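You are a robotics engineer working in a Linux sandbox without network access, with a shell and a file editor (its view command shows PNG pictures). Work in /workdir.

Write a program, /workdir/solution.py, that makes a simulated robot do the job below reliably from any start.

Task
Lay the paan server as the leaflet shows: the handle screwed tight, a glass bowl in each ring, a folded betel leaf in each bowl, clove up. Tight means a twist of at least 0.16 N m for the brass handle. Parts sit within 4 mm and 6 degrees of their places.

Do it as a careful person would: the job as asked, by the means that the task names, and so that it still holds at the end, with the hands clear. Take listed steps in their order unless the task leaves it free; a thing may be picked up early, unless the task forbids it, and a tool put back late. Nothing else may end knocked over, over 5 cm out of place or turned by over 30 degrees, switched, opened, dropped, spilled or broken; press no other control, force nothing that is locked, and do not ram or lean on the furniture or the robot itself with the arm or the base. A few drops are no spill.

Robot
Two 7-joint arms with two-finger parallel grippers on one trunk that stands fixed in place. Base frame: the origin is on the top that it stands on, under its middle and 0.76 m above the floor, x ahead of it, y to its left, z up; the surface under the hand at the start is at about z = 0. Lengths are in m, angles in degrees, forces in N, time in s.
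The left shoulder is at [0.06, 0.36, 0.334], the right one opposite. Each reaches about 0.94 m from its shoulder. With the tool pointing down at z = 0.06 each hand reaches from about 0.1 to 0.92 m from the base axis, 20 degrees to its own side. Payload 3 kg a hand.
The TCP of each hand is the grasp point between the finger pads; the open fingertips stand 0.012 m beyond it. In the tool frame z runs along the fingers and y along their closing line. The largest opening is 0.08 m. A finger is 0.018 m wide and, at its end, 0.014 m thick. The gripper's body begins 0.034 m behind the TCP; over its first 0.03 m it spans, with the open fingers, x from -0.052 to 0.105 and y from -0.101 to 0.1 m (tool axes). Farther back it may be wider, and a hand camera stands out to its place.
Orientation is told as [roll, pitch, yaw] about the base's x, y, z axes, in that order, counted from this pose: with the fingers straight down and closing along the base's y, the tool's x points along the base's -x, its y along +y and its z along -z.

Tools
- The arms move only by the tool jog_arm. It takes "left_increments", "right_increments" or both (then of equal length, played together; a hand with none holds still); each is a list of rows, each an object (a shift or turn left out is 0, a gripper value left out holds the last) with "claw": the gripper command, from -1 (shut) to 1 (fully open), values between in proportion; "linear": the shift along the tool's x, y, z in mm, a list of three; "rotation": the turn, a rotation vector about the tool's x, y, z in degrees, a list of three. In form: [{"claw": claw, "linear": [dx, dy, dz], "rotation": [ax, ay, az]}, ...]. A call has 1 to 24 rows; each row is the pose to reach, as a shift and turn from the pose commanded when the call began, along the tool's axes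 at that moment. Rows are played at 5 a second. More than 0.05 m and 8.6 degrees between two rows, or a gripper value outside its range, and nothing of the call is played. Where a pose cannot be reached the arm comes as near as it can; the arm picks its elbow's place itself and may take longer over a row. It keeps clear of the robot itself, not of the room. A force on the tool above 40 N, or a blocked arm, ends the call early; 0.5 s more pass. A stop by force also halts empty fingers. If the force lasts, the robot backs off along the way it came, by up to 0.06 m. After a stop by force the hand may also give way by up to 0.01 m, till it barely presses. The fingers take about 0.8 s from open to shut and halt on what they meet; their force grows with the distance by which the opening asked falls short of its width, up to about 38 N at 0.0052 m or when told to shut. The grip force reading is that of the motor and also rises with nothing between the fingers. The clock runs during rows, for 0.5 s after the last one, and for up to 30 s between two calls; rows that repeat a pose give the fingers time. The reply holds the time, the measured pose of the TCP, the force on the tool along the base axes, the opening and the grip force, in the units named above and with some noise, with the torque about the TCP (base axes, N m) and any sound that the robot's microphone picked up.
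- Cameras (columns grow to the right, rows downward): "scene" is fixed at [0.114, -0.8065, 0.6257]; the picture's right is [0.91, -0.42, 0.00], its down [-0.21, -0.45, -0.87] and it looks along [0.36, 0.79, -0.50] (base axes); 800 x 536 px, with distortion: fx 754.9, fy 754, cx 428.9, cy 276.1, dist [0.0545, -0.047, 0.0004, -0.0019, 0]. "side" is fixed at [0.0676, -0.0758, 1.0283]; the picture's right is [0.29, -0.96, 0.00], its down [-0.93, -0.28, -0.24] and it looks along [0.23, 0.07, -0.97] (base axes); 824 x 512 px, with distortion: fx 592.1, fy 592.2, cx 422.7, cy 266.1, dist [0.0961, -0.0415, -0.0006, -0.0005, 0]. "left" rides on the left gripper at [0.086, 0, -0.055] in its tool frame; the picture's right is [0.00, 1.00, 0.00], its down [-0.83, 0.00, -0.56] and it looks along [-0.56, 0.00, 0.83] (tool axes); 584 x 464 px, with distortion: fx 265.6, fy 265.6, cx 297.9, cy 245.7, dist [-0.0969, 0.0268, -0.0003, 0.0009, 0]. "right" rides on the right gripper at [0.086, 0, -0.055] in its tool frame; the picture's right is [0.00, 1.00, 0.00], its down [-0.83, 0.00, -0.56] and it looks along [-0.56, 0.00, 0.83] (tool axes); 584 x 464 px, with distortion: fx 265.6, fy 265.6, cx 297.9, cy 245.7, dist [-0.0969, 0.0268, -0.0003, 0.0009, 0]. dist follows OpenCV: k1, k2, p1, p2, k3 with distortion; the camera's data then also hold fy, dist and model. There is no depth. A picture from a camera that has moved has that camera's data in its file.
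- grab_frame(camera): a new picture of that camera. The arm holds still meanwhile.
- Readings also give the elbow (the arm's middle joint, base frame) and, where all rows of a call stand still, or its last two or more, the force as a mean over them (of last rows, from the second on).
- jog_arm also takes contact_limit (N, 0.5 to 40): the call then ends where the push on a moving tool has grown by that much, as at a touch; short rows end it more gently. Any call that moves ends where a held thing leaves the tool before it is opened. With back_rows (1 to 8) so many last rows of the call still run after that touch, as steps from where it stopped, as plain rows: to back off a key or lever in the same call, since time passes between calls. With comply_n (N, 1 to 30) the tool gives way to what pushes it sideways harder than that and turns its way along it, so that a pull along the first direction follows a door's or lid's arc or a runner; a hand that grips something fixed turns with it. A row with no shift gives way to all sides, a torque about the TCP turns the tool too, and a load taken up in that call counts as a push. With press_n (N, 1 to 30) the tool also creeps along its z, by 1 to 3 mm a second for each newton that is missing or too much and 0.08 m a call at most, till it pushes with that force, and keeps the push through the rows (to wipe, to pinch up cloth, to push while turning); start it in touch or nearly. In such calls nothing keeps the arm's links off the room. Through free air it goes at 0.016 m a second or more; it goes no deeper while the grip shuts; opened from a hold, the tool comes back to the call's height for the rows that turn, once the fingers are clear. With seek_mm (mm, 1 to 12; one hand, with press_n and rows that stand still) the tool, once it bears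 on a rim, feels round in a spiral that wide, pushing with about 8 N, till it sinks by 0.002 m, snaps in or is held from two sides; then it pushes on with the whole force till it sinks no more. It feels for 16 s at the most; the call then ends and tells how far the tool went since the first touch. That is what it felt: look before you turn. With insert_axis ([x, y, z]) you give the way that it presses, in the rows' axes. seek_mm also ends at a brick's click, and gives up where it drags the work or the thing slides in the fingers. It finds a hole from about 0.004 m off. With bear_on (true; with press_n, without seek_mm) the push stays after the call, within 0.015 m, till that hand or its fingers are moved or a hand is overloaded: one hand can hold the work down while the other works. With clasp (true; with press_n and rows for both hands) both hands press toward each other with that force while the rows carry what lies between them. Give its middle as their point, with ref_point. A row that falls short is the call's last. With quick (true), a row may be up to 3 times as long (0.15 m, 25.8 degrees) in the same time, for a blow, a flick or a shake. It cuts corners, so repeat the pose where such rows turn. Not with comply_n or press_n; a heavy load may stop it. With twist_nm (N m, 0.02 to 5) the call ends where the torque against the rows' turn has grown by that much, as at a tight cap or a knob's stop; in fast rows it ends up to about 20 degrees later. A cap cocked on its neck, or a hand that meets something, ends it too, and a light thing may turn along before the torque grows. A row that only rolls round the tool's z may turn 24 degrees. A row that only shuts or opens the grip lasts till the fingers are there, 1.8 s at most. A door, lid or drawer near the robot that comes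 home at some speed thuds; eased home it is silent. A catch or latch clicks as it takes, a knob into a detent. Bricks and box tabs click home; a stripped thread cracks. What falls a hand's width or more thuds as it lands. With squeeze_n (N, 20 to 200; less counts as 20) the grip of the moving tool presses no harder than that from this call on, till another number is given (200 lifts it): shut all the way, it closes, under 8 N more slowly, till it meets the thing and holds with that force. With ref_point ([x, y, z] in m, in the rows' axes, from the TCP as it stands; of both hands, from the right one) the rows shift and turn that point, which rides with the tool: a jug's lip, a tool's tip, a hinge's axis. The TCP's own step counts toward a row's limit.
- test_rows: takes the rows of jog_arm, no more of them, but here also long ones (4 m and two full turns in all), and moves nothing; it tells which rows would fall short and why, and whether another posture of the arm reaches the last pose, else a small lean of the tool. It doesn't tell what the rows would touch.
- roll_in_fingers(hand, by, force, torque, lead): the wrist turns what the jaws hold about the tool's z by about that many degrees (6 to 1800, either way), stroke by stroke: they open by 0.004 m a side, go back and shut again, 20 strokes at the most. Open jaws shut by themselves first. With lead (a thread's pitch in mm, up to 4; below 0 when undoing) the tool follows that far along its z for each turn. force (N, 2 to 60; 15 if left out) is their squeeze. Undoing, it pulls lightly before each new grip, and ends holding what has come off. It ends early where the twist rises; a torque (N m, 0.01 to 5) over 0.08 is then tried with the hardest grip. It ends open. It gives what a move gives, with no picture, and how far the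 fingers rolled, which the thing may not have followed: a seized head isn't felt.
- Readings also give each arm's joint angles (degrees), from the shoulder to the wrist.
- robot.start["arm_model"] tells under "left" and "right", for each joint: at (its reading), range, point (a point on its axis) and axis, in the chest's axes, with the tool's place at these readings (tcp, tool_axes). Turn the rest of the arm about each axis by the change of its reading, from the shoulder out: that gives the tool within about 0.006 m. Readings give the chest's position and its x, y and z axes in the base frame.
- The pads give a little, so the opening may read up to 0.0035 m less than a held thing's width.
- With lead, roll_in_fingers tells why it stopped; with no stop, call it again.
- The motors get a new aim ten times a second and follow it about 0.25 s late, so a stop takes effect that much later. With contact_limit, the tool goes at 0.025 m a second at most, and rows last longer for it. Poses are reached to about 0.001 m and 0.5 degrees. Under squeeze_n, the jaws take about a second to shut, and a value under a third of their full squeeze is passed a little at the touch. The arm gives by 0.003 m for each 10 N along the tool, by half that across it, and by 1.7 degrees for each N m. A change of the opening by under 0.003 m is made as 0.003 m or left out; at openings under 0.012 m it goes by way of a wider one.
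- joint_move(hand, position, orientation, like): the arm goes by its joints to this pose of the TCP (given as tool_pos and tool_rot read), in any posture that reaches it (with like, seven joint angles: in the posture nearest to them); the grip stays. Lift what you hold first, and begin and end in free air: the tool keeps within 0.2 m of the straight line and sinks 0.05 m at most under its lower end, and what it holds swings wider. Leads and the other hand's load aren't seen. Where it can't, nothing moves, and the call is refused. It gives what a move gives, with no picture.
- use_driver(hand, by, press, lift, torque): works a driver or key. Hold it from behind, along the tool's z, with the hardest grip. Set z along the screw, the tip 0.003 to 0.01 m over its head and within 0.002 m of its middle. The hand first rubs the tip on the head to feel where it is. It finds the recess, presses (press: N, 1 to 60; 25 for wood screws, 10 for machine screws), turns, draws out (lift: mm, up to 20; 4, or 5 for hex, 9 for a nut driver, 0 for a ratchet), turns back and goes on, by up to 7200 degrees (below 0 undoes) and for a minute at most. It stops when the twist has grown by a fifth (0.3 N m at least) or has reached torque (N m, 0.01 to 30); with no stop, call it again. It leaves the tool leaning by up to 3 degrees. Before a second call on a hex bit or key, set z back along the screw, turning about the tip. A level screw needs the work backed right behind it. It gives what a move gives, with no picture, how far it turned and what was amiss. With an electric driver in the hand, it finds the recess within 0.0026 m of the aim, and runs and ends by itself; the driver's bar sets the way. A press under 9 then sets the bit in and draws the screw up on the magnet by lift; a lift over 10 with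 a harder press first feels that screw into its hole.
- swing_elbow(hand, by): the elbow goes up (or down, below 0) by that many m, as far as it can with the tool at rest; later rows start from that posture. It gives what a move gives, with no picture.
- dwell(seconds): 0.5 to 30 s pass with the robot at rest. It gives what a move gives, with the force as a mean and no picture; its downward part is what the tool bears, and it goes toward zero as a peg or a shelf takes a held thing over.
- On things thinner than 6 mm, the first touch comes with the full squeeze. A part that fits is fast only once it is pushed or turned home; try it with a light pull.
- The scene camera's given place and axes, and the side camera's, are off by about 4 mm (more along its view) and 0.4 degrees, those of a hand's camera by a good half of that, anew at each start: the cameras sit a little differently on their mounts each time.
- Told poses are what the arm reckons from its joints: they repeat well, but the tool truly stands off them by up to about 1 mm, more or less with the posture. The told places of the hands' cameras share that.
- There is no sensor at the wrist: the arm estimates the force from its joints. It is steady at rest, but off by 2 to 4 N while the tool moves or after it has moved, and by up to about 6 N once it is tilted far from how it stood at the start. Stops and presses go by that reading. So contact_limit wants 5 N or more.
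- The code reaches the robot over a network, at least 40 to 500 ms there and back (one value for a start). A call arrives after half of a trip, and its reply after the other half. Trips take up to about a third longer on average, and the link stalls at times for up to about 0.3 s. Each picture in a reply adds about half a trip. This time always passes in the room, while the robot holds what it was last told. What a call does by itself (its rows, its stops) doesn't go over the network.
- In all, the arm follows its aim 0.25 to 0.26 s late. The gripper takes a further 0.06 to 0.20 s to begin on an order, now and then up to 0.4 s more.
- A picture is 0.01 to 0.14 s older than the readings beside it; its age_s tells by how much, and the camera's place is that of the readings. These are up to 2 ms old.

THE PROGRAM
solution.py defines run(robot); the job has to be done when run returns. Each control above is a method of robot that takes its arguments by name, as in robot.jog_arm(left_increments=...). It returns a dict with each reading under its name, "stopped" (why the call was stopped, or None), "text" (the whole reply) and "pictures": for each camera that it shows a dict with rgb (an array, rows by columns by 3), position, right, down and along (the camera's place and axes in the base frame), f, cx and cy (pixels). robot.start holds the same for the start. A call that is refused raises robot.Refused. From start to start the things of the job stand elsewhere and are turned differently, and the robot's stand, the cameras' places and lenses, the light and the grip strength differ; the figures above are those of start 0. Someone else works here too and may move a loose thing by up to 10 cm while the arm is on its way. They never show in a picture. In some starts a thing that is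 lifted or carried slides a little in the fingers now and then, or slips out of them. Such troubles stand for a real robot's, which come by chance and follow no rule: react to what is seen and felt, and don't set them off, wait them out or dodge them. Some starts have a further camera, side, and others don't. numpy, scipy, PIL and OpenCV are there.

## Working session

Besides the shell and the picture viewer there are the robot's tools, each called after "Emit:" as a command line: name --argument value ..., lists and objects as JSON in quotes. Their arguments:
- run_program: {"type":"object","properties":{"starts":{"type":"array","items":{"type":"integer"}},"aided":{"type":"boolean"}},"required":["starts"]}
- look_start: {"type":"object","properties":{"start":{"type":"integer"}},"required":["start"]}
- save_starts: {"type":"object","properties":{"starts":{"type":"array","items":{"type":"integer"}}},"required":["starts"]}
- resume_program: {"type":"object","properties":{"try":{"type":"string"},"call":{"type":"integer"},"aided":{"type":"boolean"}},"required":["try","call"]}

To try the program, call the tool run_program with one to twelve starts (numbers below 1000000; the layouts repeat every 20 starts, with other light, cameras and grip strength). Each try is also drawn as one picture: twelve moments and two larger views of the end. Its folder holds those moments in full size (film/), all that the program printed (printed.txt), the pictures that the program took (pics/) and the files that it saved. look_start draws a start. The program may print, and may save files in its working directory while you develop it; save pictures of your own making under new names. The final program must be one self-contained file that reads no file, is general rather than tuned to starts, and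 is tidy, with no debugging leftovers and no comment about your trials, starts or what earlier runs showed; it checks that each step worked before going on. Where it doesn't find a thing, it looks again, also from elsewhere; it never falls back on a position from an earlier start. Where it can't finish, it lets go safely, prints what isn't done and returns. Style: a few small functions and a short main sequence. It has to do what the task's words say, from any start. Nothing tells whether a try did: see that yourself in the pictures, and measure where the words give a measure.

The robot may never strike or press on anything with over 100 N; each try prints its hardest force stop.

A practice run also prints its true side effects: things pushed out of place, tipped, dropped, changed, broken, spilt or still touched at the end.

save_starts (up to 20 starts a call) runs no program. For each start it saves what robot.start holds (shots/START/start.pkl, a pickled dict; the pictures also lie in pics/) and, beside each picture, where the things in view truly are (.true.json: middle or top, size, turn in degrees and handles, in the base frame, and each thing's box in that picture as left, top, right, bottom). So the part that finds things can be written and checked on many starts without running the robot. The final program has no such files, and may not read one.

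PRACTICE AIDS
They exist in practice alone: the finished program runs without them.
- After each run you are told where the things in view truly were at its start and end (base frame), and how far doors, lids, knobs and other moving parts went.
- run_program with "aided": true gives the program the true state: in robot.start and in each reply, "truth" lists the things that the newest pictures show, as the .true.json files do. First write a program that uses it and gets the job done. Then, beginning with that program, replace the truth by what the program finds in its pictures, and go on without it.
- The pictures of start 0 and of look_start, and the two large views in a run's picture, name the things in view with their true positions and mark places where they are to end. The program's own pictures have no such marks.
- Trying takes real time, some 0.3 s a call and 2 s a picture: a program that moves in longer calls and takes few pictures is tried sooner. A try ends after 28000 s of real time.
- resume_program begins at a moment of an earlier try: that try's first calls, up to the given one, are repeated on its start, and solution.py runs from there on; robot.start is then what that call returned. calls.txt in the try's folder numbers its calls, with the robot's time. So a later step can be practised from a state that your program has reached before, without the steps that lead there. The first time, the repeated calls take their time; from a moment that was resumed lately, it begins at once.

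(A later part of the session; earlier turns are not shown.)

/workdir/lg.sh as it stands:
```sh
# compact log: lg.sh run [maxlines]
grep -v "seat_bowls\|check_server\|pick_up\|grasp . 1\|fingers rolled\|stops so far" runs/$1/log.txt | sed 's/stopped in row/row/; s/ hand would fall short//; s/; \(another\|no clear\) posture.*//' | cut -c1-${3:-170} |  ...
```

Emit:
run_program --starts '[33,30,41,45,22,47,52,46]' --aided true

```text
start 33: the program ran to its end; ended at 543 s after 294 calls; force stops 0; side effects: none; picture: runs/023_start33/film.png
truly, at the start (base frame, m): paan server middle [0.255, 0.005, 0.016], turned -90.0 degrees; glass serving bowl middle [0.187, 0.2, 0.035], turned -90.0 degrees; folded betel leaf middle [0.14, -0.244, 0.018], turned 49.0 degrees; glass serving bowl middle [0.305, 0.2, 0.035], turned -50.0 degrees; folded betel leaf middle [0.433, -0.048, 0.012], turned 155.0 degrees; glass serving bowl middle [0.423, 0.2, 0.035], turned -10.0 degrees; folded betel leaf middle [0.329, -0.189, 0.02], turned 29.0 degrees; brass handle middle [0.405, -0.185, 0.071], turned -90.0 degrees; leaflet middle [0.603, -0.031, 0.133], turned -90.0 degrees; lid middle [0.55, -0.43, 0.093], turned -102.0 degrees; honey jar middle [0.55, -0.43, 0.048], turned -102.0 degrees; steel cup of cardamom pods middle [0.365, -0.385, 0.02], turned -90.0 degrees; lid middle [0.51, -0.6, 0.059], turned -12.0 degrees; steel cup of rock sugar middle [0.42, -0.305, 0.02], turned -90.0 degrees; food box middle [0.51, -0.6, 0.03], turned -12.0 degrees; steel cup of fennel seeds middle [0.33, -0.3, 0.02], turned -90.0 degrees
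truly, at the end (base frame, m): paan server middle [0.255, 0.005, 0.016], turned -90.0 degrees; glass serving bowl middle [0.222, -0.05, 0.043], turned -165.0 degrees; folded betel leaf middle [0.225, 0.062, 0.033], turned 30.0 degrees; glass serving bowl middle [0.318, 0.003, 0.043], turned -65.0 degrees; folded betel leaf middle [0.218, -0.047, 0.033], turned 151.0 degrees; glass serving bowl middle [0.221, 0.059, 0.043], turned 4.0 degrees; folded betel leaf middle [0.321, 0.007, 0.033], turned 30.0 degrees; brass handle middle [0.255, 0.005, 0.082], turned -50.0 degrees; lid middle [0.51, -0.6, 0.059], turned -12.0 degrees; side plate middle [0.26, -0.585, 0.01], turned -90.0 degrees; napkin middle [0.26, 0.635, 0.002], its own corners [[0.183, 0.703, 0.001], [0.182, 0.697, 0.002], [0.187, 0.698, 0.003], [0.189, 0.7, 0.004]], 27% lying open; water jug middle [0.59, 0.61, 0.105], turned -125.0 degrees; food box middle [0.51, -0.6, 0.03], turned -12.0 degrees; lid middle [0.55, -0.43, 0.093], turned -102.0 degrees; fresh betel leaf middle [0.349, 0.444, 0.005], its own corners [[0.291, 0.461, 0.004], [0.306, 0.402, 0.006], [0.362, 0.412, 0.005], [0.345, 0.479, 0.004]], 100% lying open; steel thali middle [0.32, 0.41, 0.012], turned -90.0 degrees
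The server is laid.
END calls 294 pics 55 clock 542.5 real 749

start 30: the program ran to its end; ended at 665 s after 331 calls; force stops 0; side effects: none; picture: runs/023_start30/film.png
truly, at the start (base frame, m): paan server middle [0.305, 0.155, 0.016], turned -90.0 degrees; glass serving bowl middle [0.237, 0.35, 0.035], turned -90.0 degrees; folded betel leaf middle [0.199, -0.08, 0.02], turned -104.0 degrees; glass serving bowl middle [0.355, 0.35, 0.035], turned -50.0 degrees; folded betel leaf middle [0.309, -0.015, 0.02], turned 87.0 degrees; glass serving bowl middle [0.473, 0.35, 0.035], turned -10.0 degrees; folded betel leaf middle [0.182, -0.004, 0.015], turned -132.0 degrees; brass handle middle [0.472, -0.035, 0.071], turned -91.0 degrees; lid middle [0.6, -0.28, 0.093], turned -102.0 degrees; leaflet middle [0.65, 0.108, 0.133], turned -91.0 degrees; honey jar middle [0.6, -0.28, 0.048], turned -102.0 degrees; bowl board middle [0.355, 0.35, 0.004], turned -90.0 degrees; glass bowl middle [0.664, 0.402, 0.027], turned -1.0 degrees; folded betel leaf piece middle [0.659, 0.403, 0.011], its own corners [[0.652, 0.39, 0.011], [0.651, 0.391, 0.014], [0.672, 0.414, 0.017], [0.675, 0.414, 0.016]], 53% lying open; pale betel leaf piece middle [0.672, 0.391, 0.005], its own corners [[0.666, 0.386, 0.005], [0.665, 0.389, 0.005], [0.676, 0.398, 0.005], [0.679, 0.396, 0.006]], 100% lying open; rolled betel leaf piece middle [0.658, 0.421, 0.011], its own corners [[0.646, 0.413, 0.007], [0.644, 0.414, 0.009], [0.668, 0.433, 0.017], [0.671, 0.43, 0.013]], 37% lying open
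truly, at the end (base frame, m): paan server middle [0.305, 0.155, 0.016], turned -90.0 degrees; glass serving bowl middle [0.274, 0.099, 0.043], turned -105.0 degrees; folded betel leaf middle [0.368, 0.151, 0.033], turned -89.0 degrees; glass serving bowl middle [0.369, 0.155, 0.043], turned -50.0 degrees; folded betel leaf middle [0.27, 0.103, 0.033], turned 151.0 degrees; glass serving bowl middle [0.273, 0.212, 0.043], turned 111.0 degrees; folded betel leaf middle [0.274, 0.208, 0.033], turned -91.0 degrees; brass handle middle [0.305, 0.155, 0.082], turned -71.0 degrees; steel thali middle [0.37, 0.56, 0.012], turned -90.0 degrees; fresh betel leaf middle [0.321, 0.555, 0.005], its own corners [[0.297, 0.498, 0.004], [0.355, 0.504, 0.005], [0.324, 0.62, 0.004], [0.321, 0.62, 0.004]], 100% lying open; fresh betel leaf middle [0.397, 0.516, 0.005], its own corners [[0.359, 0.555, 0.005], [0.345, 0.506, 0.006], [0.402, 0.49, 0.005], [0.416, 0.537, 0.004]], 100% lying open; side plate middle [0.31, -0.435, 0.01], turned -90.0 degrees; lid middle [0.56, -0.45, 0.059], turned -12.0 degrees; steel tumbler middle [0.615, 0.515, 0.049], turned -90.0 degrees; food box middle [0.56, -0.45, 0.03], turned -12.0 degrees; steel tumbler middle [0.65, 0.605, 0.049], turned -90.0 degrees
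Setback: the leaf is not in the fingers
The server is laid.
END calls 331 pics 65 clock 665.2 real 868

start 41: the program ran to its end; ended at 500 s after 257 calls; force stops 0; side effects: none; picture: runs/023_start41/film.png
truly, at the start (base frame, m): paan server middle [0.255, 0.005, 0.016], turned -90.0 degrees; glass serving bowl middle [0.187, 0.2, 0.035], turned -90.0 degrees; folded betel leaf middle [0.13, -0.153, 0.015], turned 174.0 degrees; glass serving bowl middle [0.305, 0.2, 0.035], turned -50.0 degrees; folded betel leaf middle [0.269, -0.183, 0.02], turned -18.0 degrees; glass serving bowl middle [0.423, 0.2, 0.035], turned -10.0 degrees; folded betel leaf middle [0.344, -0.192, 0.02], turned 29.0 degrees; brass handle middle [0.42, -0.188, 0.071], turned -90.0 degrees; leaflet middle [0.593, -0.03, 0.133], turned -90.0 degrees; lid middle [0.55, -0.43, 0.093], turned -102.0 degrees; steel cup of cardamom pods middle [0.365, -0.385, 0.02], turned -90.0 degrees; steel cup of rock sugar middle [0.42, -0.305, 0.02], turned -90.0 degrees; honey jar middle [0.55, -0.43, 0.048], turned -102.0 degrees; steel cup of fennel seeds middle [0.33, -0.3, 0.02], turned -90.0 degrees; lid middle [0.51, -0.6, 0.059], turned -12.0 degrees; food box middle [0.51, -0.6, 0.03], turned -12.0 degrees
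truly, at the end (base frame, m): paan server middle [0.255, 0.005, 0.016], turned -90.0 degrees; glass serving bowl middle [0.221, -0.05, 0.043], turned -165.0 degrees; folded betel leaf middle [0.22, 0.055, 0.033], turned -89.0 degrees; glass serving bowl middle [0.317, 0.004, 0.043], turned -65.0 degrees; folded betel leaf middle [0.318, 0.007, 0.033], turned 30.0 degrees; glass serving bowl middle [0.221, 0.06, 0.043], turned 4.0 degrees; folded betel leaf middle [0.224, -0.048, 0.034], turned 30.0 degrees; brass handle middle [0.255, 0.005, 0.082], turned -50.0 degrees; lid middle [0.51, -0.6, 0.059], turned -12.0 degrees; side plate middle [0.26, -0.585, 0.01], turned -90.0 degrees; napkin middle [0.26, 0.635, 0.002], its own corners [[0.183, 0.703, 0.001], [0.182, 0.697, 0.002], [0.187, 0.698, 0.003], [0.189, 0.7, 0.004]], 27% lying open; food box middle [0.51, -0.6, 0.03], turned -12.0 degrees; lid middle [0.55, -0.43, 0.093], turned -102.0 degrees; fresh betel leaf middle [0.349, 0.444, 0.005], its own corners [[0.291, 0.461, 0.004], [0.306, 0.402, 0.006], [0.362, 0.412, 0.005], [0.345, 0.479, 0.004]], 100% lying open; steel thali middle [0.32, 0.41, 0.012], turned -90.0 degrees; steel cup of cardamom pods middle [0.365, -0.385, 0.02], turned -90.0 degrees
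The server is laid.
END calls 257 pics 50 clock 499.8 real 696

start 45: the program ran to its end; ended at 552 s after 308 calls; force stops 0; side effects: none; picture: runs/023_start45/film.png
truly, at the start (base frame, m): paan server middle [0.305, 0.155, 0.016], turned -90.0 degrees; glass serving bowl middle [0.237, 0.35, 0.035], turned -90.0 degrees; folded betel leaf middle [0.268, -0.064, 0.02], turned -45.0 degrees; glass serving bowl middle [0.355, 0.35, 0.035], turned -50.0 degrees; folded betel leaf middle [0.465, 0.027, 0.017], turned -108.0 degrees; glass serving bowl middle [0.473, 0.35, 0.035], turned -10.0 degrees; folded betel leaf middle [0.393, -0.052, 0.02], turned 150.0 degrees; brass handle middle [0.47, -0.038, 0.071], turned -90.0 degrees; lid middle [0.6, -0.28, 0.093], turned -102.0 degrees; honey jar middle [0.6, -0.28, 0.048], turned -102.0 degrees; steel cup of rock sugar middle [0.47, -0.155, 0.02], turned -90.0 degrees; leaflet middle [0.645, 0.136, 0.133], turned -89.0 degrees; steel cup of cardamom pods middle [0.415, -0.235, 0.02], turned -90.0 degrees; steel cup of fennel seeds middle [0.38, -0.15, 0.02], turned -90.0 degrees; lid middle [0.56, -0.45, 0.059], turned -12.0 degrees; leaf board middle [0.355, -0.038, 0.01], turned -90.0 degrees
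truly, at the end (base frame, m): paan server middle [0.305, 0.155, 0.016], turned -90.0 degrees; glass serving bowl middle [0.274, 0.099, 0.043], turned -103.0 degrees; folded betel leaf middle [0.277, 0.211, 0.033], turned 30.0 degrees; glass serving bowl middle [0.368, 0.153, 0.043], turned -49.0 degrees; folded betel leaf middle [0.273, 0.097, 0.033], turned -91.0 degrees; glass serving bowl middle [0.275, 0.209, 0.043], turned 111.0 degrees; folded betel leaf middle [0.364, 0.156, 0.033], turned 150.0 degrees; brass handle middle [0.305, 0.155, 0.082], turned -70.0 degrees; fresh betel leaf middle [0.399, 0.594, 0.005], its own corners [[0.341, 0.611, 0.004], [0.356, 0.552, 0.006], [0.412, 0.562, 0.005], [0.395, 0.629, 0.004]], 100% lying open; steel thali middle [0.37, 0.56, 0.012], turned -90.0 degrees; fresh betel leaf middle [0.321, 0.555, 0.005], its own corners [[0.297, 0.498, 0.004], [0.355, 0.504, 0.005], [0.324, 0.62, 0.004], [0.321, 0.62, 0.004]], 100% lying open; fresh betel leaf middle [0.397, 0.516, 0.005], its own corners [[0.359, 0.555, 0.005], [0.345, 0.506, 0.006], [0.402, 0.49, 0.005], [0.416, 0.537, 0.004]], 100% lying open; napkin middle [0.31, 0.785, 0.002], its own corners [[0.233, 0.853, 0.001], [0.232, 0.847, 0.002], [0.237, 0.848, 0.003], [0.239, 0.85, 0.004]], 27% lying open; side plate middle [0.31, -0.435, 0.01], turned -90.0 degrees; lid middle [0.56, -0.45, 0.059], turned -12.0 degrees; steel tumbler middle [0.615, 0.515, 0.049], turned -90.0 degrees
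The server is laid.
END calls 308 pics 62 clock 551.8 real 772

start 22: the program ran to its end; ended at 635 s after 294 calls; force stops 0; side effects: none; picture: runs/023_start22/film.png
truly, at the start (base frame, m): paan server middle [0.255, 0.005, 0.016], turned -90.0 degrees; glass serving bowl middle [0.187, 0.2, 0.035], turned -90.0 degrees; folded betel leaf middle [0.179, -0.161, 0.02], turned 101.0 degrees; glass serving bowl middle [0.305, 0.2, 0.035], turned -50.0 degrees; folded betel leaf middle [0.335, -0.215, 0.02], turned 84.0 degrees; glass serving bowl middle [0.423, 0.2, 0.035], turned -10.0 degrees; folded betel leaf middle [0.359, -0.153, 0.02], turned -4.0 degrees; brass handle middle [0.42, -0.188, 0.071], turned -90.0 degrees; lid middle [0.55, -0.43, 0.093], turned -102.0 degrees; leaflet middle [0.595, -0.021, 0.133], turned -91.0 degrees; lid middle [0.51, -0.6, 0.059], turned -12.0 degrees; honey jar middle [0.55, -0.43, 0.048], turned -102.0 degrees; food box middle [0.51, -0.6, 0.03], turned -12.0 degrees; steel cup of cardamom pods middle [0.365, -0.385, 0.02], turned -90.0 degrees; steel cup of rock sugar middle [0.42, -0.305, 0.02], turned -90.0 degrees; side plate middle [0.26, -0.585, 0.01], turned -90.0 degrees
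truly, at the end (base frame, m): paan server middle [0.255, 0.005, 0.016], turned -90.0 degrees; glass serving bowl middle [0.222, -0.048, 0.043], turned -166.0 degrees; folded betel leaf middle [0.22, 0.064, 0.033], turned 150.0 degrees; glass serving bowl middle [0.319, 0.005, 0.043], turned -66.0 degrees; folded betel leaf middle [0.314, 0.008, 0.033], turned 150.0 degrees; glass serving bowl middle [0.223, 0.061, 0.043], turned 5.0 degrees; folded betel leaf middle [0.226, -0.047, 0.033], turned 30.0 degrees; brass handle middle [0.255, 0.005, 0.082], turned -50.0 degrees; lid middle [0.51, -0.6, 0.059], turned -12.0 degrees; side plate middle [0.26, -0.585, 0.01], turned -90.0 degrees; napkin middle [0.26, 0.635, 0.002], its own corners [[0.183, 0.703, 0.001], [0.182, 0.697, 0.002], [0.187, 0.698, 0.003], [0.189, 0.7, 0.004]], 27% lying open; water jug middle [0.59, 0.61, 0.105], turned -125.0 degrees; food box middle [0.51, -0.6, 0.03], turned -12.0 degrees; lid middle [0.55, -0.43, 0.093], turned -102.0 degrees; fresh betel leaf middle [0.349, 0.444, 0.005], its own corners [[0.291, 0.461, 0.004], [0.306, 0.402, 0.006], [0.362, 0.412, 0.005], [0.345, 0.479, 0.004]], 100% lying open; steel thali middle [0.32, 0.41, 0.012], turned -90.0 degrees
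Setback: the leaf is not where it was expected
The server is laid.
END calls 294 pics 59 clock 635.3 real 830

start 47: the program ran to its end; ended at 478 s after 262 calls; force stops 0; side effects: none; picture: runs/023_start47/film.png
truly, at the start (base frame, m): paan server middle [0.305, 0.055, 0.016], turned -90.0 degrees; glass serving bowl middle [0.199, 0.244, 0.035], turned -87.0 degrees; folded betel leaf middle [0.242, -0.148, 0.02], turned -65.0 degrees; glass serving bowl middle [0.316, 0.25, 0.035], turned -47.0 degrees; folded betel leaf middle [0.319, -0.133, 0.02], turned -18.0 degrees; glass serving bowl middle [0.434, 0.256, 0.035], turned -7.0 degrees; folded betel leaf middle [0.459, -0.077, 0.018], turned -38.0 degrees; brass handle middle [0.47, -0.138, 0.071], turned -90.0 degrees; lid middle [0.6, -0.38, 0.093], turned -102.0 degrees; honey jar middle [0.6, -0.38, 0.048], turned -102.0 degrees; leaflet middle [0.638, -0.015, 0.133], turned -91.0 degrees; glass bowl middle [0.685, 0.293, 0.027], turned 17.0 degrees; folded betel leaf piece middle [0.681, 0.292, 0.011], its own corners [[0.678, 0.277, 0.011], [0.677, 0.278, 0.014], [0.689, 0.307, 0.017], [0.693, 0.307, 0.016]], 53% lying open; pale betel leaf piece middle [0.699, 0.284, 0.005], its own corners [[0.693, 0.279, 0.005], [0.692, 0.281, 0.005], [0.703, 0.291, 0.005], [0.706, 0.289, 0.006]], 100% lying open; lid middle [0.56, -0.55, 0.059], turned -12.0 degrees; rolled betel leaf piece middle [0.674, 0.308, 0.011], its own corners [[0.665, 0.297, 0.007], [0.663, 0.298, 0.009], [0.68, 0.323, 0.017], [0.683, 0.321, 0.013]], 37% lying open
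truly, at the end (base frame, m): paan server middle [0.305, 0.055, 0.016], turned -90.0 degrees; glass serving bowl middle [0.273, -0.001, 0.043], turned -102.0 degrees; folded betel leaf middle [0.278, 0.111, 0.033], turned 30.0 degrees; glass serving bowl middle [0.367, 0.054, 0.043], turned -62.0 degrees; folded betel leaf middle [0.372, 0.055, 0.033], turned 30.0 degrees; glass serving bowl middle [0.274, 0.109, 0.043], turned 7.0 degrees; folded betel leaf middle [0.273, -0.004, 0.033], turned -90.0 degrees; brass handle middle [0.305, 0.055, 0.082], turned -49.0 degrees; side plate middle [0.31, -0.535, 0.01], turned -90.0 degrees; lid middle [0.56, -0.55, 0.059], turned -12.0 degrees; steel thali middle [0.37, 0.46, 0.012], turned -90.0 degrees; fresh betel leaf middle [0.321, 0.455, 0.005], its own corners [[0.297, 0.398, 0.004], [0.355, 0.404, 0.005], [0.324, 0.52, 0.004], [0.321, 0.52, 0.004]], 100% lying open; food box middle [0.56, -0.55, 0.03], turned -12.0 degrees; fresh betel leaf middle [0.397, 0.416, 0.005], its own corners [[0.359, 0.455, 0.005], [0.345, 0.406, 0.006], [0.402, 0.39, 0.005], [0.416, 0.437, 0.004]], 100% lying open; lid middle [0.6, -0.38, 0.093], turned -102.0 degrees
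The server is laid.
END calls 262 pics 50 clock 477.5 real 652

start 52: the program crashed; ended at 722 s after 359 calls; force stops 0; side effects: none; picture: runs/023_start52/film.png
truly, at the start (base frame, m): paan server middle [0.32, 0.054, 0.016], turned -89.0 degrees; glass serving bowl middle [0.237, 0.25, 0.035], turned -90.0 degrees; folded betel leaf middle [0.181, -0.143, 0.015], turned -122.0 degrees; glass serving bowl middle [0.355, 0.25, 0.035], turned -50.0 degrees; folded betel leaf middle [0.264, -0.117, 0.02], turned 109.0 degrees; glass serving bowl middle [0.473, 0.25, 0.035], turned -10.0 degrees; folded betel leaf middle [0.347, -0.141, 0.02], turned -135.0 degrees; brass handle middle [0.47, -0.138, 0.071], turned -90.0 degrees; lid middle [0.6, -0.38, 0.093], turned -102.0 degrees; leaflet middle [0.645, 0.036, 0.133], turned -89.0 degrees; steel cup of cardamom pods middle [0.415, -0.335, 0.02], turned -90.0 degrees; steel cup of rock sugar middle [0.47, -0.255, 0.02], turned -90.0 degrees; honey jar middle [0.6, -0.38, 0.048], turned -102.0 degrees; steel cup of fennel seeds middle [0.38, -0.25, 0.02], turned -90.0 degrees; lid middle [0.56, -0.55, 0.059], turned -12.0 degrees; food box middle [0.56, -0.55, 0.03], turned -12.0 degrees
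truly, at the end (base frame, m): paan server middle [0.32, 0.054, 0.016], turned -90.0 degrees; glass serving bowl middle [0.29, -0.002, 0.043], turned -119.0 degrees; folded betel leaf middle [0.291, 0.107, 0.033], turned -90.0 degrees; glass serving bowl middle [0.384, 0.054, 0.043], turned -63.0 degrees; folded betel leaf middle [0.359, -0.027, 0.029], turned -14.0 degrees; glass serving bowl middle [0.289, 0.109, 0.043], turned 5.0 degrees; folded betel leaf middle [0.384, 0.051, 0.033], turned -90.0 degrees; brass handle middle [0.32, 0.054, 0.082], turned -69.0 degrees; leaf board middle [0.355, -0.138, 0.01], turned -90.0 degrees; steel cup of fennel seeds middle [0.38, -0.25, 0.02], turned -90.0 degrees; steel cup of rock sugar middle [0.47, -0.255, 0.02], turned -90.0 degrees; leaflet middle [0.645, 0.036, 0.133], turned -89.0 degrees; bowl board middle [0.355, 0.25, 0.004], turned -90.0 degrees; steel cup of cardamom pods middle [0.415, -0.335, 0.02], turned -90.0 degrees; side plate middle [0.31, -0.535, 0.01], turned -90.0 degrees; lid middle [0.56, -0.55, 0.059], turned -12.0 degrees
Setback: the leaf is not in the fingers
Setback: a leaf does not show its clove
Setback: a leaf does not show its clove
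Setback: a leaf does not show its clove
Setback: a leaf does not show its clove
dev: same setback again

start 46: the program crashed; ended at 617 s after 321 calls; force stops 0; side effects: none; picture: runs/023_start46/film.png
truly, at the start (base frame, m): paan server middle [0.295, 0.004, 0.016], turned -89.0 degrees; glass serving bowl middle [0.187, 0.2, 0.035], turned -90.0 degrees; folded betel leaf middle [0.152, -0.255, 0.015], turned -40.0 degrees; glass serving bowl middle [0.305, 0.2, 0.035], turned -50.0 degrees; folded betel leaf middle [0.27, -0.198, 0.02], turned 86.0 degrees; glass serving bowl middle [0.423, 0.2, 0.035], turned -10.0 degrees; folded betel leaf middle [0.351, -0.215, 0.02], turned -28.0 degrees; brass handle middle [0.42, -0.188, 0.071], turned -90.0 degrees; leaflet middle [0.593, -0.03, 0.133], turned -90.0 degrees; lid middle [0.55, -0.43, 0.093], turned -102.0 degrees; steel cup of cardamom pods middle [0.365, -0.385, 0.02], turned -90.0 degrees; lid middle [0.51, -0.6, 0.059], turned -12.0 degrees; honey jar middle [0.55, -0.43, 0.048], turned -102.0 degrees; steel cup of rock sugar middle [0.42, -0.305, 0.02], turned -90.0 degrees; steel cup of fennel seeds middle [0.33, -0.3, 0.02], turned -90.0 degrees; side plate middle [0.26, -0.585, 0.01], turned -90.0 degrees
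truly, at the end (base frame, m): paan server middle [0.294, 0.004, 0.016], turned -89.0 degrees; glass serving bowl middle [0.261, -0.051, 0.043], turned -150.0 degrees; folded betel leaf middle [0.152, -0.255, 0.015], turned -40.0 degrees; glass serving bowl middle [0.356, 0.006, 0.043], turned -64.0 degrees; folded betel leaf middle [0.256, 0.06, 0.033], turned 150.0 degrees; glass serving bowl middle [0.26, 0.057, 0.043], turned 5.0 degrees; folded betel leaf middle [0.359, 0.006, 0.033], turned 30.0 degrees; brass handle middle [0.294, 0.004, 0.082], turned -49.0 degrees; leaf board middle [0.305, -0.188, 0.01], turned -90.0 degrees; steel cup of fennel seeds middle [0.33, -0.3, 0.02], turned -90.0 degrees; steel cup of rock sugar middle [0.42, -0.305, 0.02], turned -90.0 degrees; steel cup of cardamom pods middle [0.365, -0.385, 0.02], turned -90.0 degrees; lid middle [0.51, -0.6, 0.059], turned -12.0 degrees; side plate middle [0.26, -0.585, 0.01], turned -90.0 degrees; food box middle [0.51, -0.6, 0.03], turned -12.0 degrees; lid middle [0.55, -0.43, 0.093], turned -102.0 degrees
Setback: neither hand can get the leaf to its place
Setback: neither hand can get the leaf to its place
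Setback: neither hand can get the leaf to its place
Setback: neither hand can get the leaf to its place
dev: same setback again
```

```bash
cd /workdir; sh lg.sh 023_start52 200 200 | tail -48
```

```text
 fit 81 held r 1 m0.77 bowl [289   1  51] t1.2 err [-0.   1.7  1.4] T1
   stop 84 row 10 (right hand): the force on the t rows 11 from [0.2466, -0.0124, 0.0958] [1.8, 1.4, -1.8] to [0.2474, -0.0123, 0.0631] [1.4, -0.4, -1.9] 0.0039 24.0
 grip 85 r 0.024 -> 0.0239 0.0 [ 0.2475 -0.0123  0.0632] [-12.6, 1.6, 105.3] [1.3, -0.5, -0.7]
 fit 87 seat_bowl r 1 m0.89 bowl [289  -2  16] t0.0 err [-0.8  0.   0.3] T0
 fit 92 grasp r 5 m0.82 bowl [355 250   9] t0.4 err [-0.2 -0.2  1.2] T0
 grip 95 r 0.0 -> 0.0043 24.3 [0.3849 0.2187 0.0528] [12.8, 0.2, 44.9] [-1.4, 0.6, 1.6]
 fit 98 held r 1 m0.73 bowl [354 250  38] t0.8 err [-1.1  0.6  0.9] T1
 fit 101 held r 1 m0.55 bowl [384  55  53] t1.4 err [-0.2  0.3  3.3] T1
   stop 103 row 11 (right hand): the force on the t rows 11 from [0.4058, 0.0172, 0.0952] [-0.7, 1.5, -2.3] to [0.4064, 0.0175, 0.0607] [-2.0, -0.1, -0.7] 0.0043 23.6
 grip 104 r 0.024 -> 0.0244 0.0 [0.4064 0.0175 0.0607] [12.8, 0.9, 30.6] [-1.8, -0.3, -0.9]
 fit 106 seat_bowl r 1 m0.67 bowl [384  55  16] t0.0 err [-0.3  0.7  0.1] T0
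 fit 111 grasp r 5 m0.92 bowl [472 250   9] t0.1 err [-0.7 -0.3  1.3] T0
 grip 114 r 0.0 -> 0.0041 23.7 [0.4301 0.2381 0.0531] [-12.8, -0.3, 104.8] [2.0, -0.4, 0.7]
 fit 117 held r 1 m0.77 bowl [470 252  39] t2.2 err [-1.1  1.3  1.7] T1
 fit 121 held r 1 m0.74 bowl [289 106  50] t2.3 err [-0.3  0.1  1.2] T2
   stop 124 row 10 (right hand): the force on the t rows 11 from [0.2508, 0.086, 0.0951] [-0.3, -0.9, -1.8] to [0.2518, 0.0869, 0.0608] [-0.7, 0.9, -1.3] 0.0041 24.1
 grip 125 r 0.024 -> 0.0239 0.0 [0.2518 0.087  0.061 ] [-13.4, -0.6, 120.4] [-0.8, 0.8, -0.3]
 fit 127 seat_bowl r 1 m0.60 bowl [288 109  16] t0.0 err [-0.5  0.4 -0.1] T0
 clove 145 True yaw 115.3 leaf [ 191 -140    6] t34.6 err [ 1.4  0.  -0.3] T31 y2.3
 fit 154 grasp r 3 m0.91 leaf [ 191 -139    5] t34.2 err [ 1.1  0.3 -0.8] T31 y1.9
 grip 157 r 0.0045 -> 0.0048 2.2 [ 0.1725 -0.1384  0.0328] [-19.0, 13.8, 26.4] [-0.4, -0.7, 0.3]
 green 160 419.0 0.71 leaf [ 190 -139   35] t34.3 err [-0.5 -0.4 -0.4] T32 y-1.1
 green 165 1043.0 0.70 leaf [288 111  86] t20.5 err [-0.3 -0.3 -1. ] T18 y-2.5
 grip 169 r 0.013 -> 0.0127 0.2 [0.2849 0.1007 0.0597] [0.2, 23.6, 70.3] [-0.1, -1.7, -0.3]
 clove 183 True yaw 109.5 leaf [ 265 -121    8] t0.0 err [ 0.1 -0.4  0.5] T0 y0.5
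 fit 188 grasp l 3 m0.99 leaf [ 265 -121    8] t0.0 err [ 0.1 -0.5  0.5] T0 y0.3
 grip 191 l 0.0045 -> 0.005 0.5 [ 0.2663 -0.1213  0.04  ] [-0.3, -0.1, -80.6] [-0.7, 1.7, 0.5]
 green 194 886.0 0.95 leaf [ 266 -122   38] t0.3 err [ 0.6 -0.9  0.8] T0 y0.4
 green 198 2409.0 0.00 leaf [383  56  81] t0.1 err [ 92.3 -55.2  60.4] T0 y0.4
Setback: the leaf is not in the fingers
 survey 217 8.1s stand 0.550 cups 3 [('h', 321, 54, 19, 0), ('l', 351, -137, 8, 0), ('l', 361, -27, 20, 34), ('l', 292, 111, 22, 0), ('b', 289, 110, 16, 0), ('b', 290, -2, 16, 0), ('b', 384, 55, 16, 0
 clove 232 True yaw 105.1 leaf [ 350 -137    8] t0.0 err [0.1 0.9 0.5] T0 y0.1
 fit 237 grasp r 3 m0.99 leaf [ 350 -137    8] t0.0 err [0.1 0.7 0.5] T0 y0.2
 grip 240 r 0.0045 -> 0.0048 0.9 [ 0.3499 -0.1377  0.0391] [0.4, -0.2, 95.2] [0.0, 0.3, -0.6]
 green 243 2243.0 0.92 leaf [ 349 -138   37] t0.4 err [ 0.1  0.4 -0.6] T0 y0.1
 green 247 3568.0 0.95 leaf [384  55  80] t0.5 err [-0.5  0.9 -1. ] T1 y0.5
 grip 251 r 0.013 -> 0.0129 0.2 [0.3833 0.0554 0.0524] [0.2, -0.1, 140.3] [-0.5, 0.6, -1.0]
 clove 261 False yaw 111.0 leaf [361 -27  20] t39.6 err [-2.9  2.   3.5] T140 y5.0
Setback: a leaf does not show its clove
 survey 280 7.3s stand 0.550 cups 3 [('h', 321, 54, 20, 0), ('l', 361, -27, 20, 35), ('l', 385, 55, 22, 0), ('l', 292, 111, 22, 0), ('b', 289, 109, 16, 0), ('b', 290, -2, 16, 0), ('b', 384, 55, 16, 0)
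 clove 294 False yaw 110.0 leaf [362 -28  21] t39.2 err [-1.9  0.8  3.7] T140 y4.0
Setback: a leaf does not show its clove
 survey 312 6.7s stand 0.550 cups 3 [('h', 320, 54, 19, 0), ('l', 385, 56, 22, 0), ('l', 361, -26, 20, 36), ('l', 292, 112, 22, 0), ('b', 384, 55, 16, 0), ('b', 290, -1, 16, 0), ('b', 290, 109, 16, 0)
 clove 326 False yaw 110.7 leaf [361 -27  21] t39.1 err [-3.   2.   3.8] T140 y4.7
Setback: a leaf does not show its clove
 survey 345 7.3s stand 0.550 cups 3 [('h', 321, 55, 19, 0), ('l', 385, 56, 22, 0), ('l', 361, -27, 20, 37), ('l', 292, 111, 22, 0), ('b', 384, 55, 16, 0), ('b', 290, 110, 16, 0), ('b', 290, -2, 16, 0)
 clove 359 False yaw 110.0 leaf [362 -28  21] t39.4 err [-1.8  0.9  4.1] T140 y4.0
Setback: a leaf does not show its clove
```

```bash
cd /workdir && sh lg.sh 023_start30 200 200 | grep -n "Setback" ; sh lg.sh 023_start30 200 200 | grep -B14 -A14 "Setback"; echo; sh lg.sh 023_start22 200 200 | grep -B8 -A8 "Setback"
```

```text
50:Setback: the leaf is not in the fingers
 green 158 3260.0 0.88 leaf [192  -3  36] t33.4 err [ 0.6  1.1 -0. ] T36 y-2.1
 green 162 4358.0 0.91 leaf [272 211  80] t0.0 err [-0.   0.9 -0.2] T2 y-1.3
 grip 165 r 0.013 -> 0.0127 0.0 [0.2719 0.2099 0.0549] [-0.1, -21.9, -119.8] [1.3, 1.0, 1.3]
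 clove 179 True yaw 15.2 leaf [199 -77   8] t0.0 err [-1.1 -0.4  0.5] T0 y-0.8
 fit 184 grasp l 3 m0.92 leaf [199 -77   8] t0.0 err [-0.6 -0.4  0.5] T0 y-0.4
 grip 187 l 0.0045 -> 0.0047 2.4 [ 0.1997 -0.0767  0.0389] [-0.2, -0.2, -154.1] [0.0, 0.0, 1.1]
   stop 189 row 1 (left hand): the held thing left  rows 5 from [0.1997, -0.0767, 0.0389] [0.0, -0.1, 1.1] to [0.1998, -0.0768, 0.0437] [0.6, -1.2, -1.5] 0.0047 1.9
 green 191 950.0 0.93 leaf [200 -76  38] t0.3 err [ 0.7 -0.2  0.1] T1 y-0.1
 green 195 2660.0 0.90 leaf [367 155  81] t0.1 err [-0.1 -0.1  0. ] T1 y-0.1
 grip 199 l 0.013 -> 0.0125 0.1 [0.3676 0.1562 0.0528] [-0.4, 0.1, -140.1] [0.4, -1.0, -0.2]
 clove 208 True yaw 86.9 leaf [309 -20   8] t0.0 err [-0.9 -1.1  0.5] T0 y-0.1
 fit 217 grasp r 3 m0.99 leaf [309 -20   8] t0.0 err [-1.1 -1.1  0.5] T0 y-0.0
 grip 220 r 0.0045 -> 0.0055 0.0 [ 0.3085 -0.0202  0.0397] [-0.2, 0.4, 137.2] [0.7, 1.2, 2.0]
 green 223 942.0 0.02 leaf [309 -21  38] t0.4 err [-0.4 -0.5 30.9] T0 y0.2
Setback: the leaf is not in the fingers
 survey 241 7.8s stand 0.554 cups 3 [('h', 305, 154, 19, 0), ('l', 308, -20, 8, 0), ('l', 367, 157, 22, 0), ('l', 274, 211, 22, 0), ('b', 368, 155, 16, 0), ('b', 273, 211, 16, 0), ('b', 273, 100, 16, 
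 clove 255 True yaw 87.4 leaf [308 -21   8] t0.0 err [-0.5 -0.7  0.5] T0 y0.4
 fit 264 grasp r 3 m0.99 leaf [308 -21   8] t0.0 err [-0.8 -0.7  0.5] T0 y0.2
 grip 267 r 0.0045 -> 0.0044 2.0 [ 0.3073 -0.0205  0.0397] [0.4, -0.1, 137.1] [1.0, 1.5, 0.5]
 green 270 951.0 0.93 leaf [307 -21  38] t0.4 err [-0.3  0.4  0.5] T0 y0.1
 green 273 2596.0 0.94 leaf [273  99  80] t0.1 err [-0.4 -0.   0.3] T0 y-0.1
 grip 276 r 0.013 -> 0.0125 0.1 [0.2728 0.0995 0.0537] [0.0, 0.0, -159.3] [0.8, 1.8, 1.5]
 clove 286 True yaw 30.1 leaf [366 157  22] t0.0 err [-1.1  0.2  1.5] T0 y0.1
 fit 291 grasp r 3 m0.96 leaf [366 157  22] t0.0 err [-0.7 -0.3  1.5] T0 y0.2
 grip 294 r 0.0045 -> 0.0044 2.6 [0.3668 0.1563 0.0533] [-0.2, 0.1, 140.0] [1.7, 1.0, 2.5]
 grip 303 r 0.013 -> 0.0125 0.2 [0.3676 0.1553 0.0534] [-0.2, 0.1, 140.6] [0.6, 1.6, 1.8]
 clove 312 True yaw 30.2 leaf [366 155  22] t0.0 err [-1.5  0.4  1.5] T0 y-0.8
 clove 320 True yaw 29.1 leaf [273 212  22] t0.0 err [-1.2  0.2  1.5] T0 y0.1
 clove 328 True yaw 30.3 leaf [272 100  22] t0.0 err [-1.6 -0.5  1.5] T0 y-0.7

 grip 113 r 0.0 -> 0.0044 39.9 [0.3858 0.2216 0.0544] [-12.8, -0.5, 60.2] [-1.4, -3.0, 4.2]
 fit 116 held r 1 m0.80 bowl [424 201  37] t0.5 err [ 0.7 -0.2  0.5] T2
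 fit 120 held r 1 m0.86 bowl [223  58  51] t1.2 err [ 0.8 -0.6 -0.2] T1
   stop 123 row 11 (right hand): the force on the t rows 11 from [0.1799, 0.0705, 0.0974] [0.2, -1.4, 2.4] to [0.1808, 0.0717, 0.0622] [0.4, -0.8, 1.6] 0.0044 39.9
 grip 124 r 0.024 -> 0.0241 0.1 [0.1808 0.0716 0.0622] [-12.9, -2.2, 75.0] [-0.1, -1.0, 3.3]
 fit 126 seat_bowl r 1 m0.59 bowl [222  62  16] t0.0 err [-0.5  0.6  0.2] T0
 clove 145 True yaw 100.9 leaf [ 180 -165    8] t0.0 err [0.  0.4 0.5] T0 y-0.1
 fit 150 grasp l 3 m0.65 leaf [ 180 -165    8] t0.0 err [-62.   13.4   0.5] T0 y10.9
Setback: the leaf is not where it was expected
 survey 168 8.3s stand 0.499 cups 3 [('h', 254, 6, 18, 0), ('l', 354, -153, 8, 0), ('l', 241, -177, 8, 0), ('l', 334, -220, 8, 0), ('b', 223, 61, 16, 0), ('b', 222, -48, 16, 0), ('b', 318, 5, 16, 0)]
 clove 187 True yaw 90.6 leaf [ 241 -178    8] t0.0 err [-0.4  0.3  0.5] T0 y0.6
 fit 192 grasp l 3 m0.99 leaf [ 241 -178    8] t0.0 err [-0.3  0.3  0.5] T0 y0.3
 grip 195 l 0.0045 -> 0.0048 3.3 [ 0.2412 -0.1779  0.0397] [-0.2, -0.1, -79.8] [-0.9, -0.7, 0.2]
 green 198 999.0 0.83 leaf [ 241 -178   38] t0.2 err [ 0.2 -0.1  0.5] T0 y0.2
   stop 200 row 1 (left hand): the held thing left  rows 21 from [0.2413, -0.1781, 0.0692] [-2.3, -0.4, -1.4] to [0.2414, -0.178, 0.0801] [-0.6, -1.4, -1.6] 0.0048 2.7
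 green 203 2771.0 0.83 leaf [223  60  80] t0.3 err [-0.2  0.2  0.6] T0 y0.1
 grip 207 l 0.013 -> 0.0126 0.0 [0.2236 0.0611 0.053 ] [0.2, 0.2, -19.9] [0.1, -0.9, -0.2]
```

```bash
cd /workdir && ls runs/023_start52 runs/023_start52/film; head -c 600 runs/023_start52/calls.txt; echo; awk 'NR>=150 && NR<=175' runs/023_start52/calls.txt | cut -c1-200; grep -h "^ grip .* 0.0045\|^ grip .* 0.004[34]" runs/02[123]_*/log.txt | awk '{print $4,$6,$7}' | sort | uniq -c | sort -k3 | head -70 | tr '\n' ';'
```

```text
runs/023_start52:
calls.txt
film
film.png
fits.pkl
log.txt
pics
printed.txt
solution.py
views.pkl

runs/023_start52/film:
00_0s.png
01_31s.png
02_51s.png
03_80s.png
04_153s.png
05_237s.png
06_283s.png
07_359s.png
08_422s.png
09_524s.png
10_615s.png
11_722s.png
1 0.2 s test_rows
2 1.2 s jog_arm
3 1.5 s test_rows
4 4.9 s jog_arm
5 7.3 s joint_move
6 7.6 s test_rows
7 9.8 s jog_arm
8 10.1 s grab_frame
9 10.6 s test_rows
10 13.1 s jog_arm
11 13.4 s grab_frame
12 14.4 s test_rows
13 16.8 s jog_arm
14 17.0 s grab_frame
15 17.6 s test_rows
16 21.3 s jog_arm
17 21.6 s grab_frame
18 22.1 s test_rows
19 25.1 s jog_arm
20 25.4 s grab_frame
21 26.2 s test_rows
22 31.4 s jog_arm
23 32.4 s jog_arm
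24 34.1 s joint_move
25 34.4 s test_rows
26 37.8 s jog_arm
27 38.1 s grab_frame
28 38.6 s test_rows
29 40.4 s jog_arm
30 40.7 s grab_frame
31 41.6 s test_rows
32 43.6 s
150 368.0 s test_rows
151 368.4 s test_rows
152 373.0 s jog_arm
153 377.8 s jog_arm
154 378.1 s grab_frame
155 379.6 s jog_arm
156 382.0 s jog_arm
157 383.2 s jog_arm
158 384.6 s dwell
159 386.4 s jog_arm
160 386.7 s grab_frame
161 387.3 s test_rows
162 392.9 s jog_arm
163 396.5 s jog_arm
164 397.5 s jog_arm
165 397.8 s grab_frame
166 398.3 s test_rows
167 399.3 s jog_arm
168 403.1 s jog_arm
169 404.3 s jog_arm
170 406.1 s jog_arm
171 406.5 s test_rows
172 412.9 s jog_arm
173 414.2 s jog_arm
174 416.2 s joint_move
175 416.6 s test_rows
      1 0.0045 0.0024 37.4;      1 0.0045 0.0042 2.9;      1 0.00445 0.0043 0.7;      1 0.0 0.0043 24.0;      1 0.0 0.0043 24.3;      2 0.0 0.0043 43.6;      1 0.0 0.0043 43.8;      1 0.0046 0.0044 1.9;      1 0.0045 0.0044 2.0;      1 0.0046 0.0044 2.0;      1 0.0045 0.0044 2.2;      2 0.0045 0.0044 2.6;      1 0.0 0.0044 22.0;      1 0.0 0.0044 22.1;      1 0.0 0.0044 22.5;      1 0.0045 0.0044 3.4;      1 0.0 0.0044 33.7;      1 0.0 0.0044 33.8;      2 0.0 0.0044 33.9;      1 0.0 0.0044 34.1;      1 0.0 0.0044 34.2;      1 0.0 0.0044 34.3;      1 0.0 0.0044 39.4;      1 0.0 0.0044 39.9;      1 0.0045 0.0045 0.6;      1 0.0045 0.0045 1.1;      1 0.0045 0.0045 1.4;      1 0.0042 0.0045 1.6;      1 0.0 0.0045 27.2;      1 0.0042 0.0045 3.2;      1 0.0045 0.0045 3.6;      1 0.0 0.0045 44.2;      1 0.0045 0.0045 5.0;      1 0.0045 0.0046 1.9;      1 0.0045 0.0046 2.2;      1 0.0045 0.0046 2.5;      1 0.0045 0.0046 2.7;      1 0.0045 0.0046 2.9;      1 0.0045 0.0046 3.0;      1 0.0045 0.0046 3.6;      1 0.0045 0.0047 1.9;      1 0.0045 0.0047 2.0;      1 0.0045 0.0047 2.4;      1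 0.0045 0.0047 3.0;      1 0.0045 0.0048 0.7;      1 0.0045 0.0048 0.9;      1 0.0045 0.0048 1.1;      1 0.0045 0.0048 1.3;      2 0.0045 0.0048 1.6;      1 0.0045 0.0048 1.9;      2 0.0045 0.0048 2.0;      1 0.0045 0.0048 2.2;      1 0.0045 0.0048 2.4;      1 0.00445 0.0048 2.6;      1 0.0045 0.0048 2.6;      1 0.0045 0.0048 2.7;      1 0.0045 0.0048 3.3;      1 0.0045 0.0049 2.3;      1 0.0045 0.0049 2.8;      1 0.0045 0.005 0.5;      1 0.0045 0.005 2.0;      1 0.0045 0.005 2.1;      1 0.0045 0.0051 0.1;      1 0.0045 0.0051 1.3;      2 0.0045 0.0054 0.0;      2 0.0045 0.0054 0.1;      1 0.0045 0.0055 0.0;      1 0.013 0.0126 0.1;      1 0.013 0.0133 0.1;      1 0.045 0.045 0.0;
```

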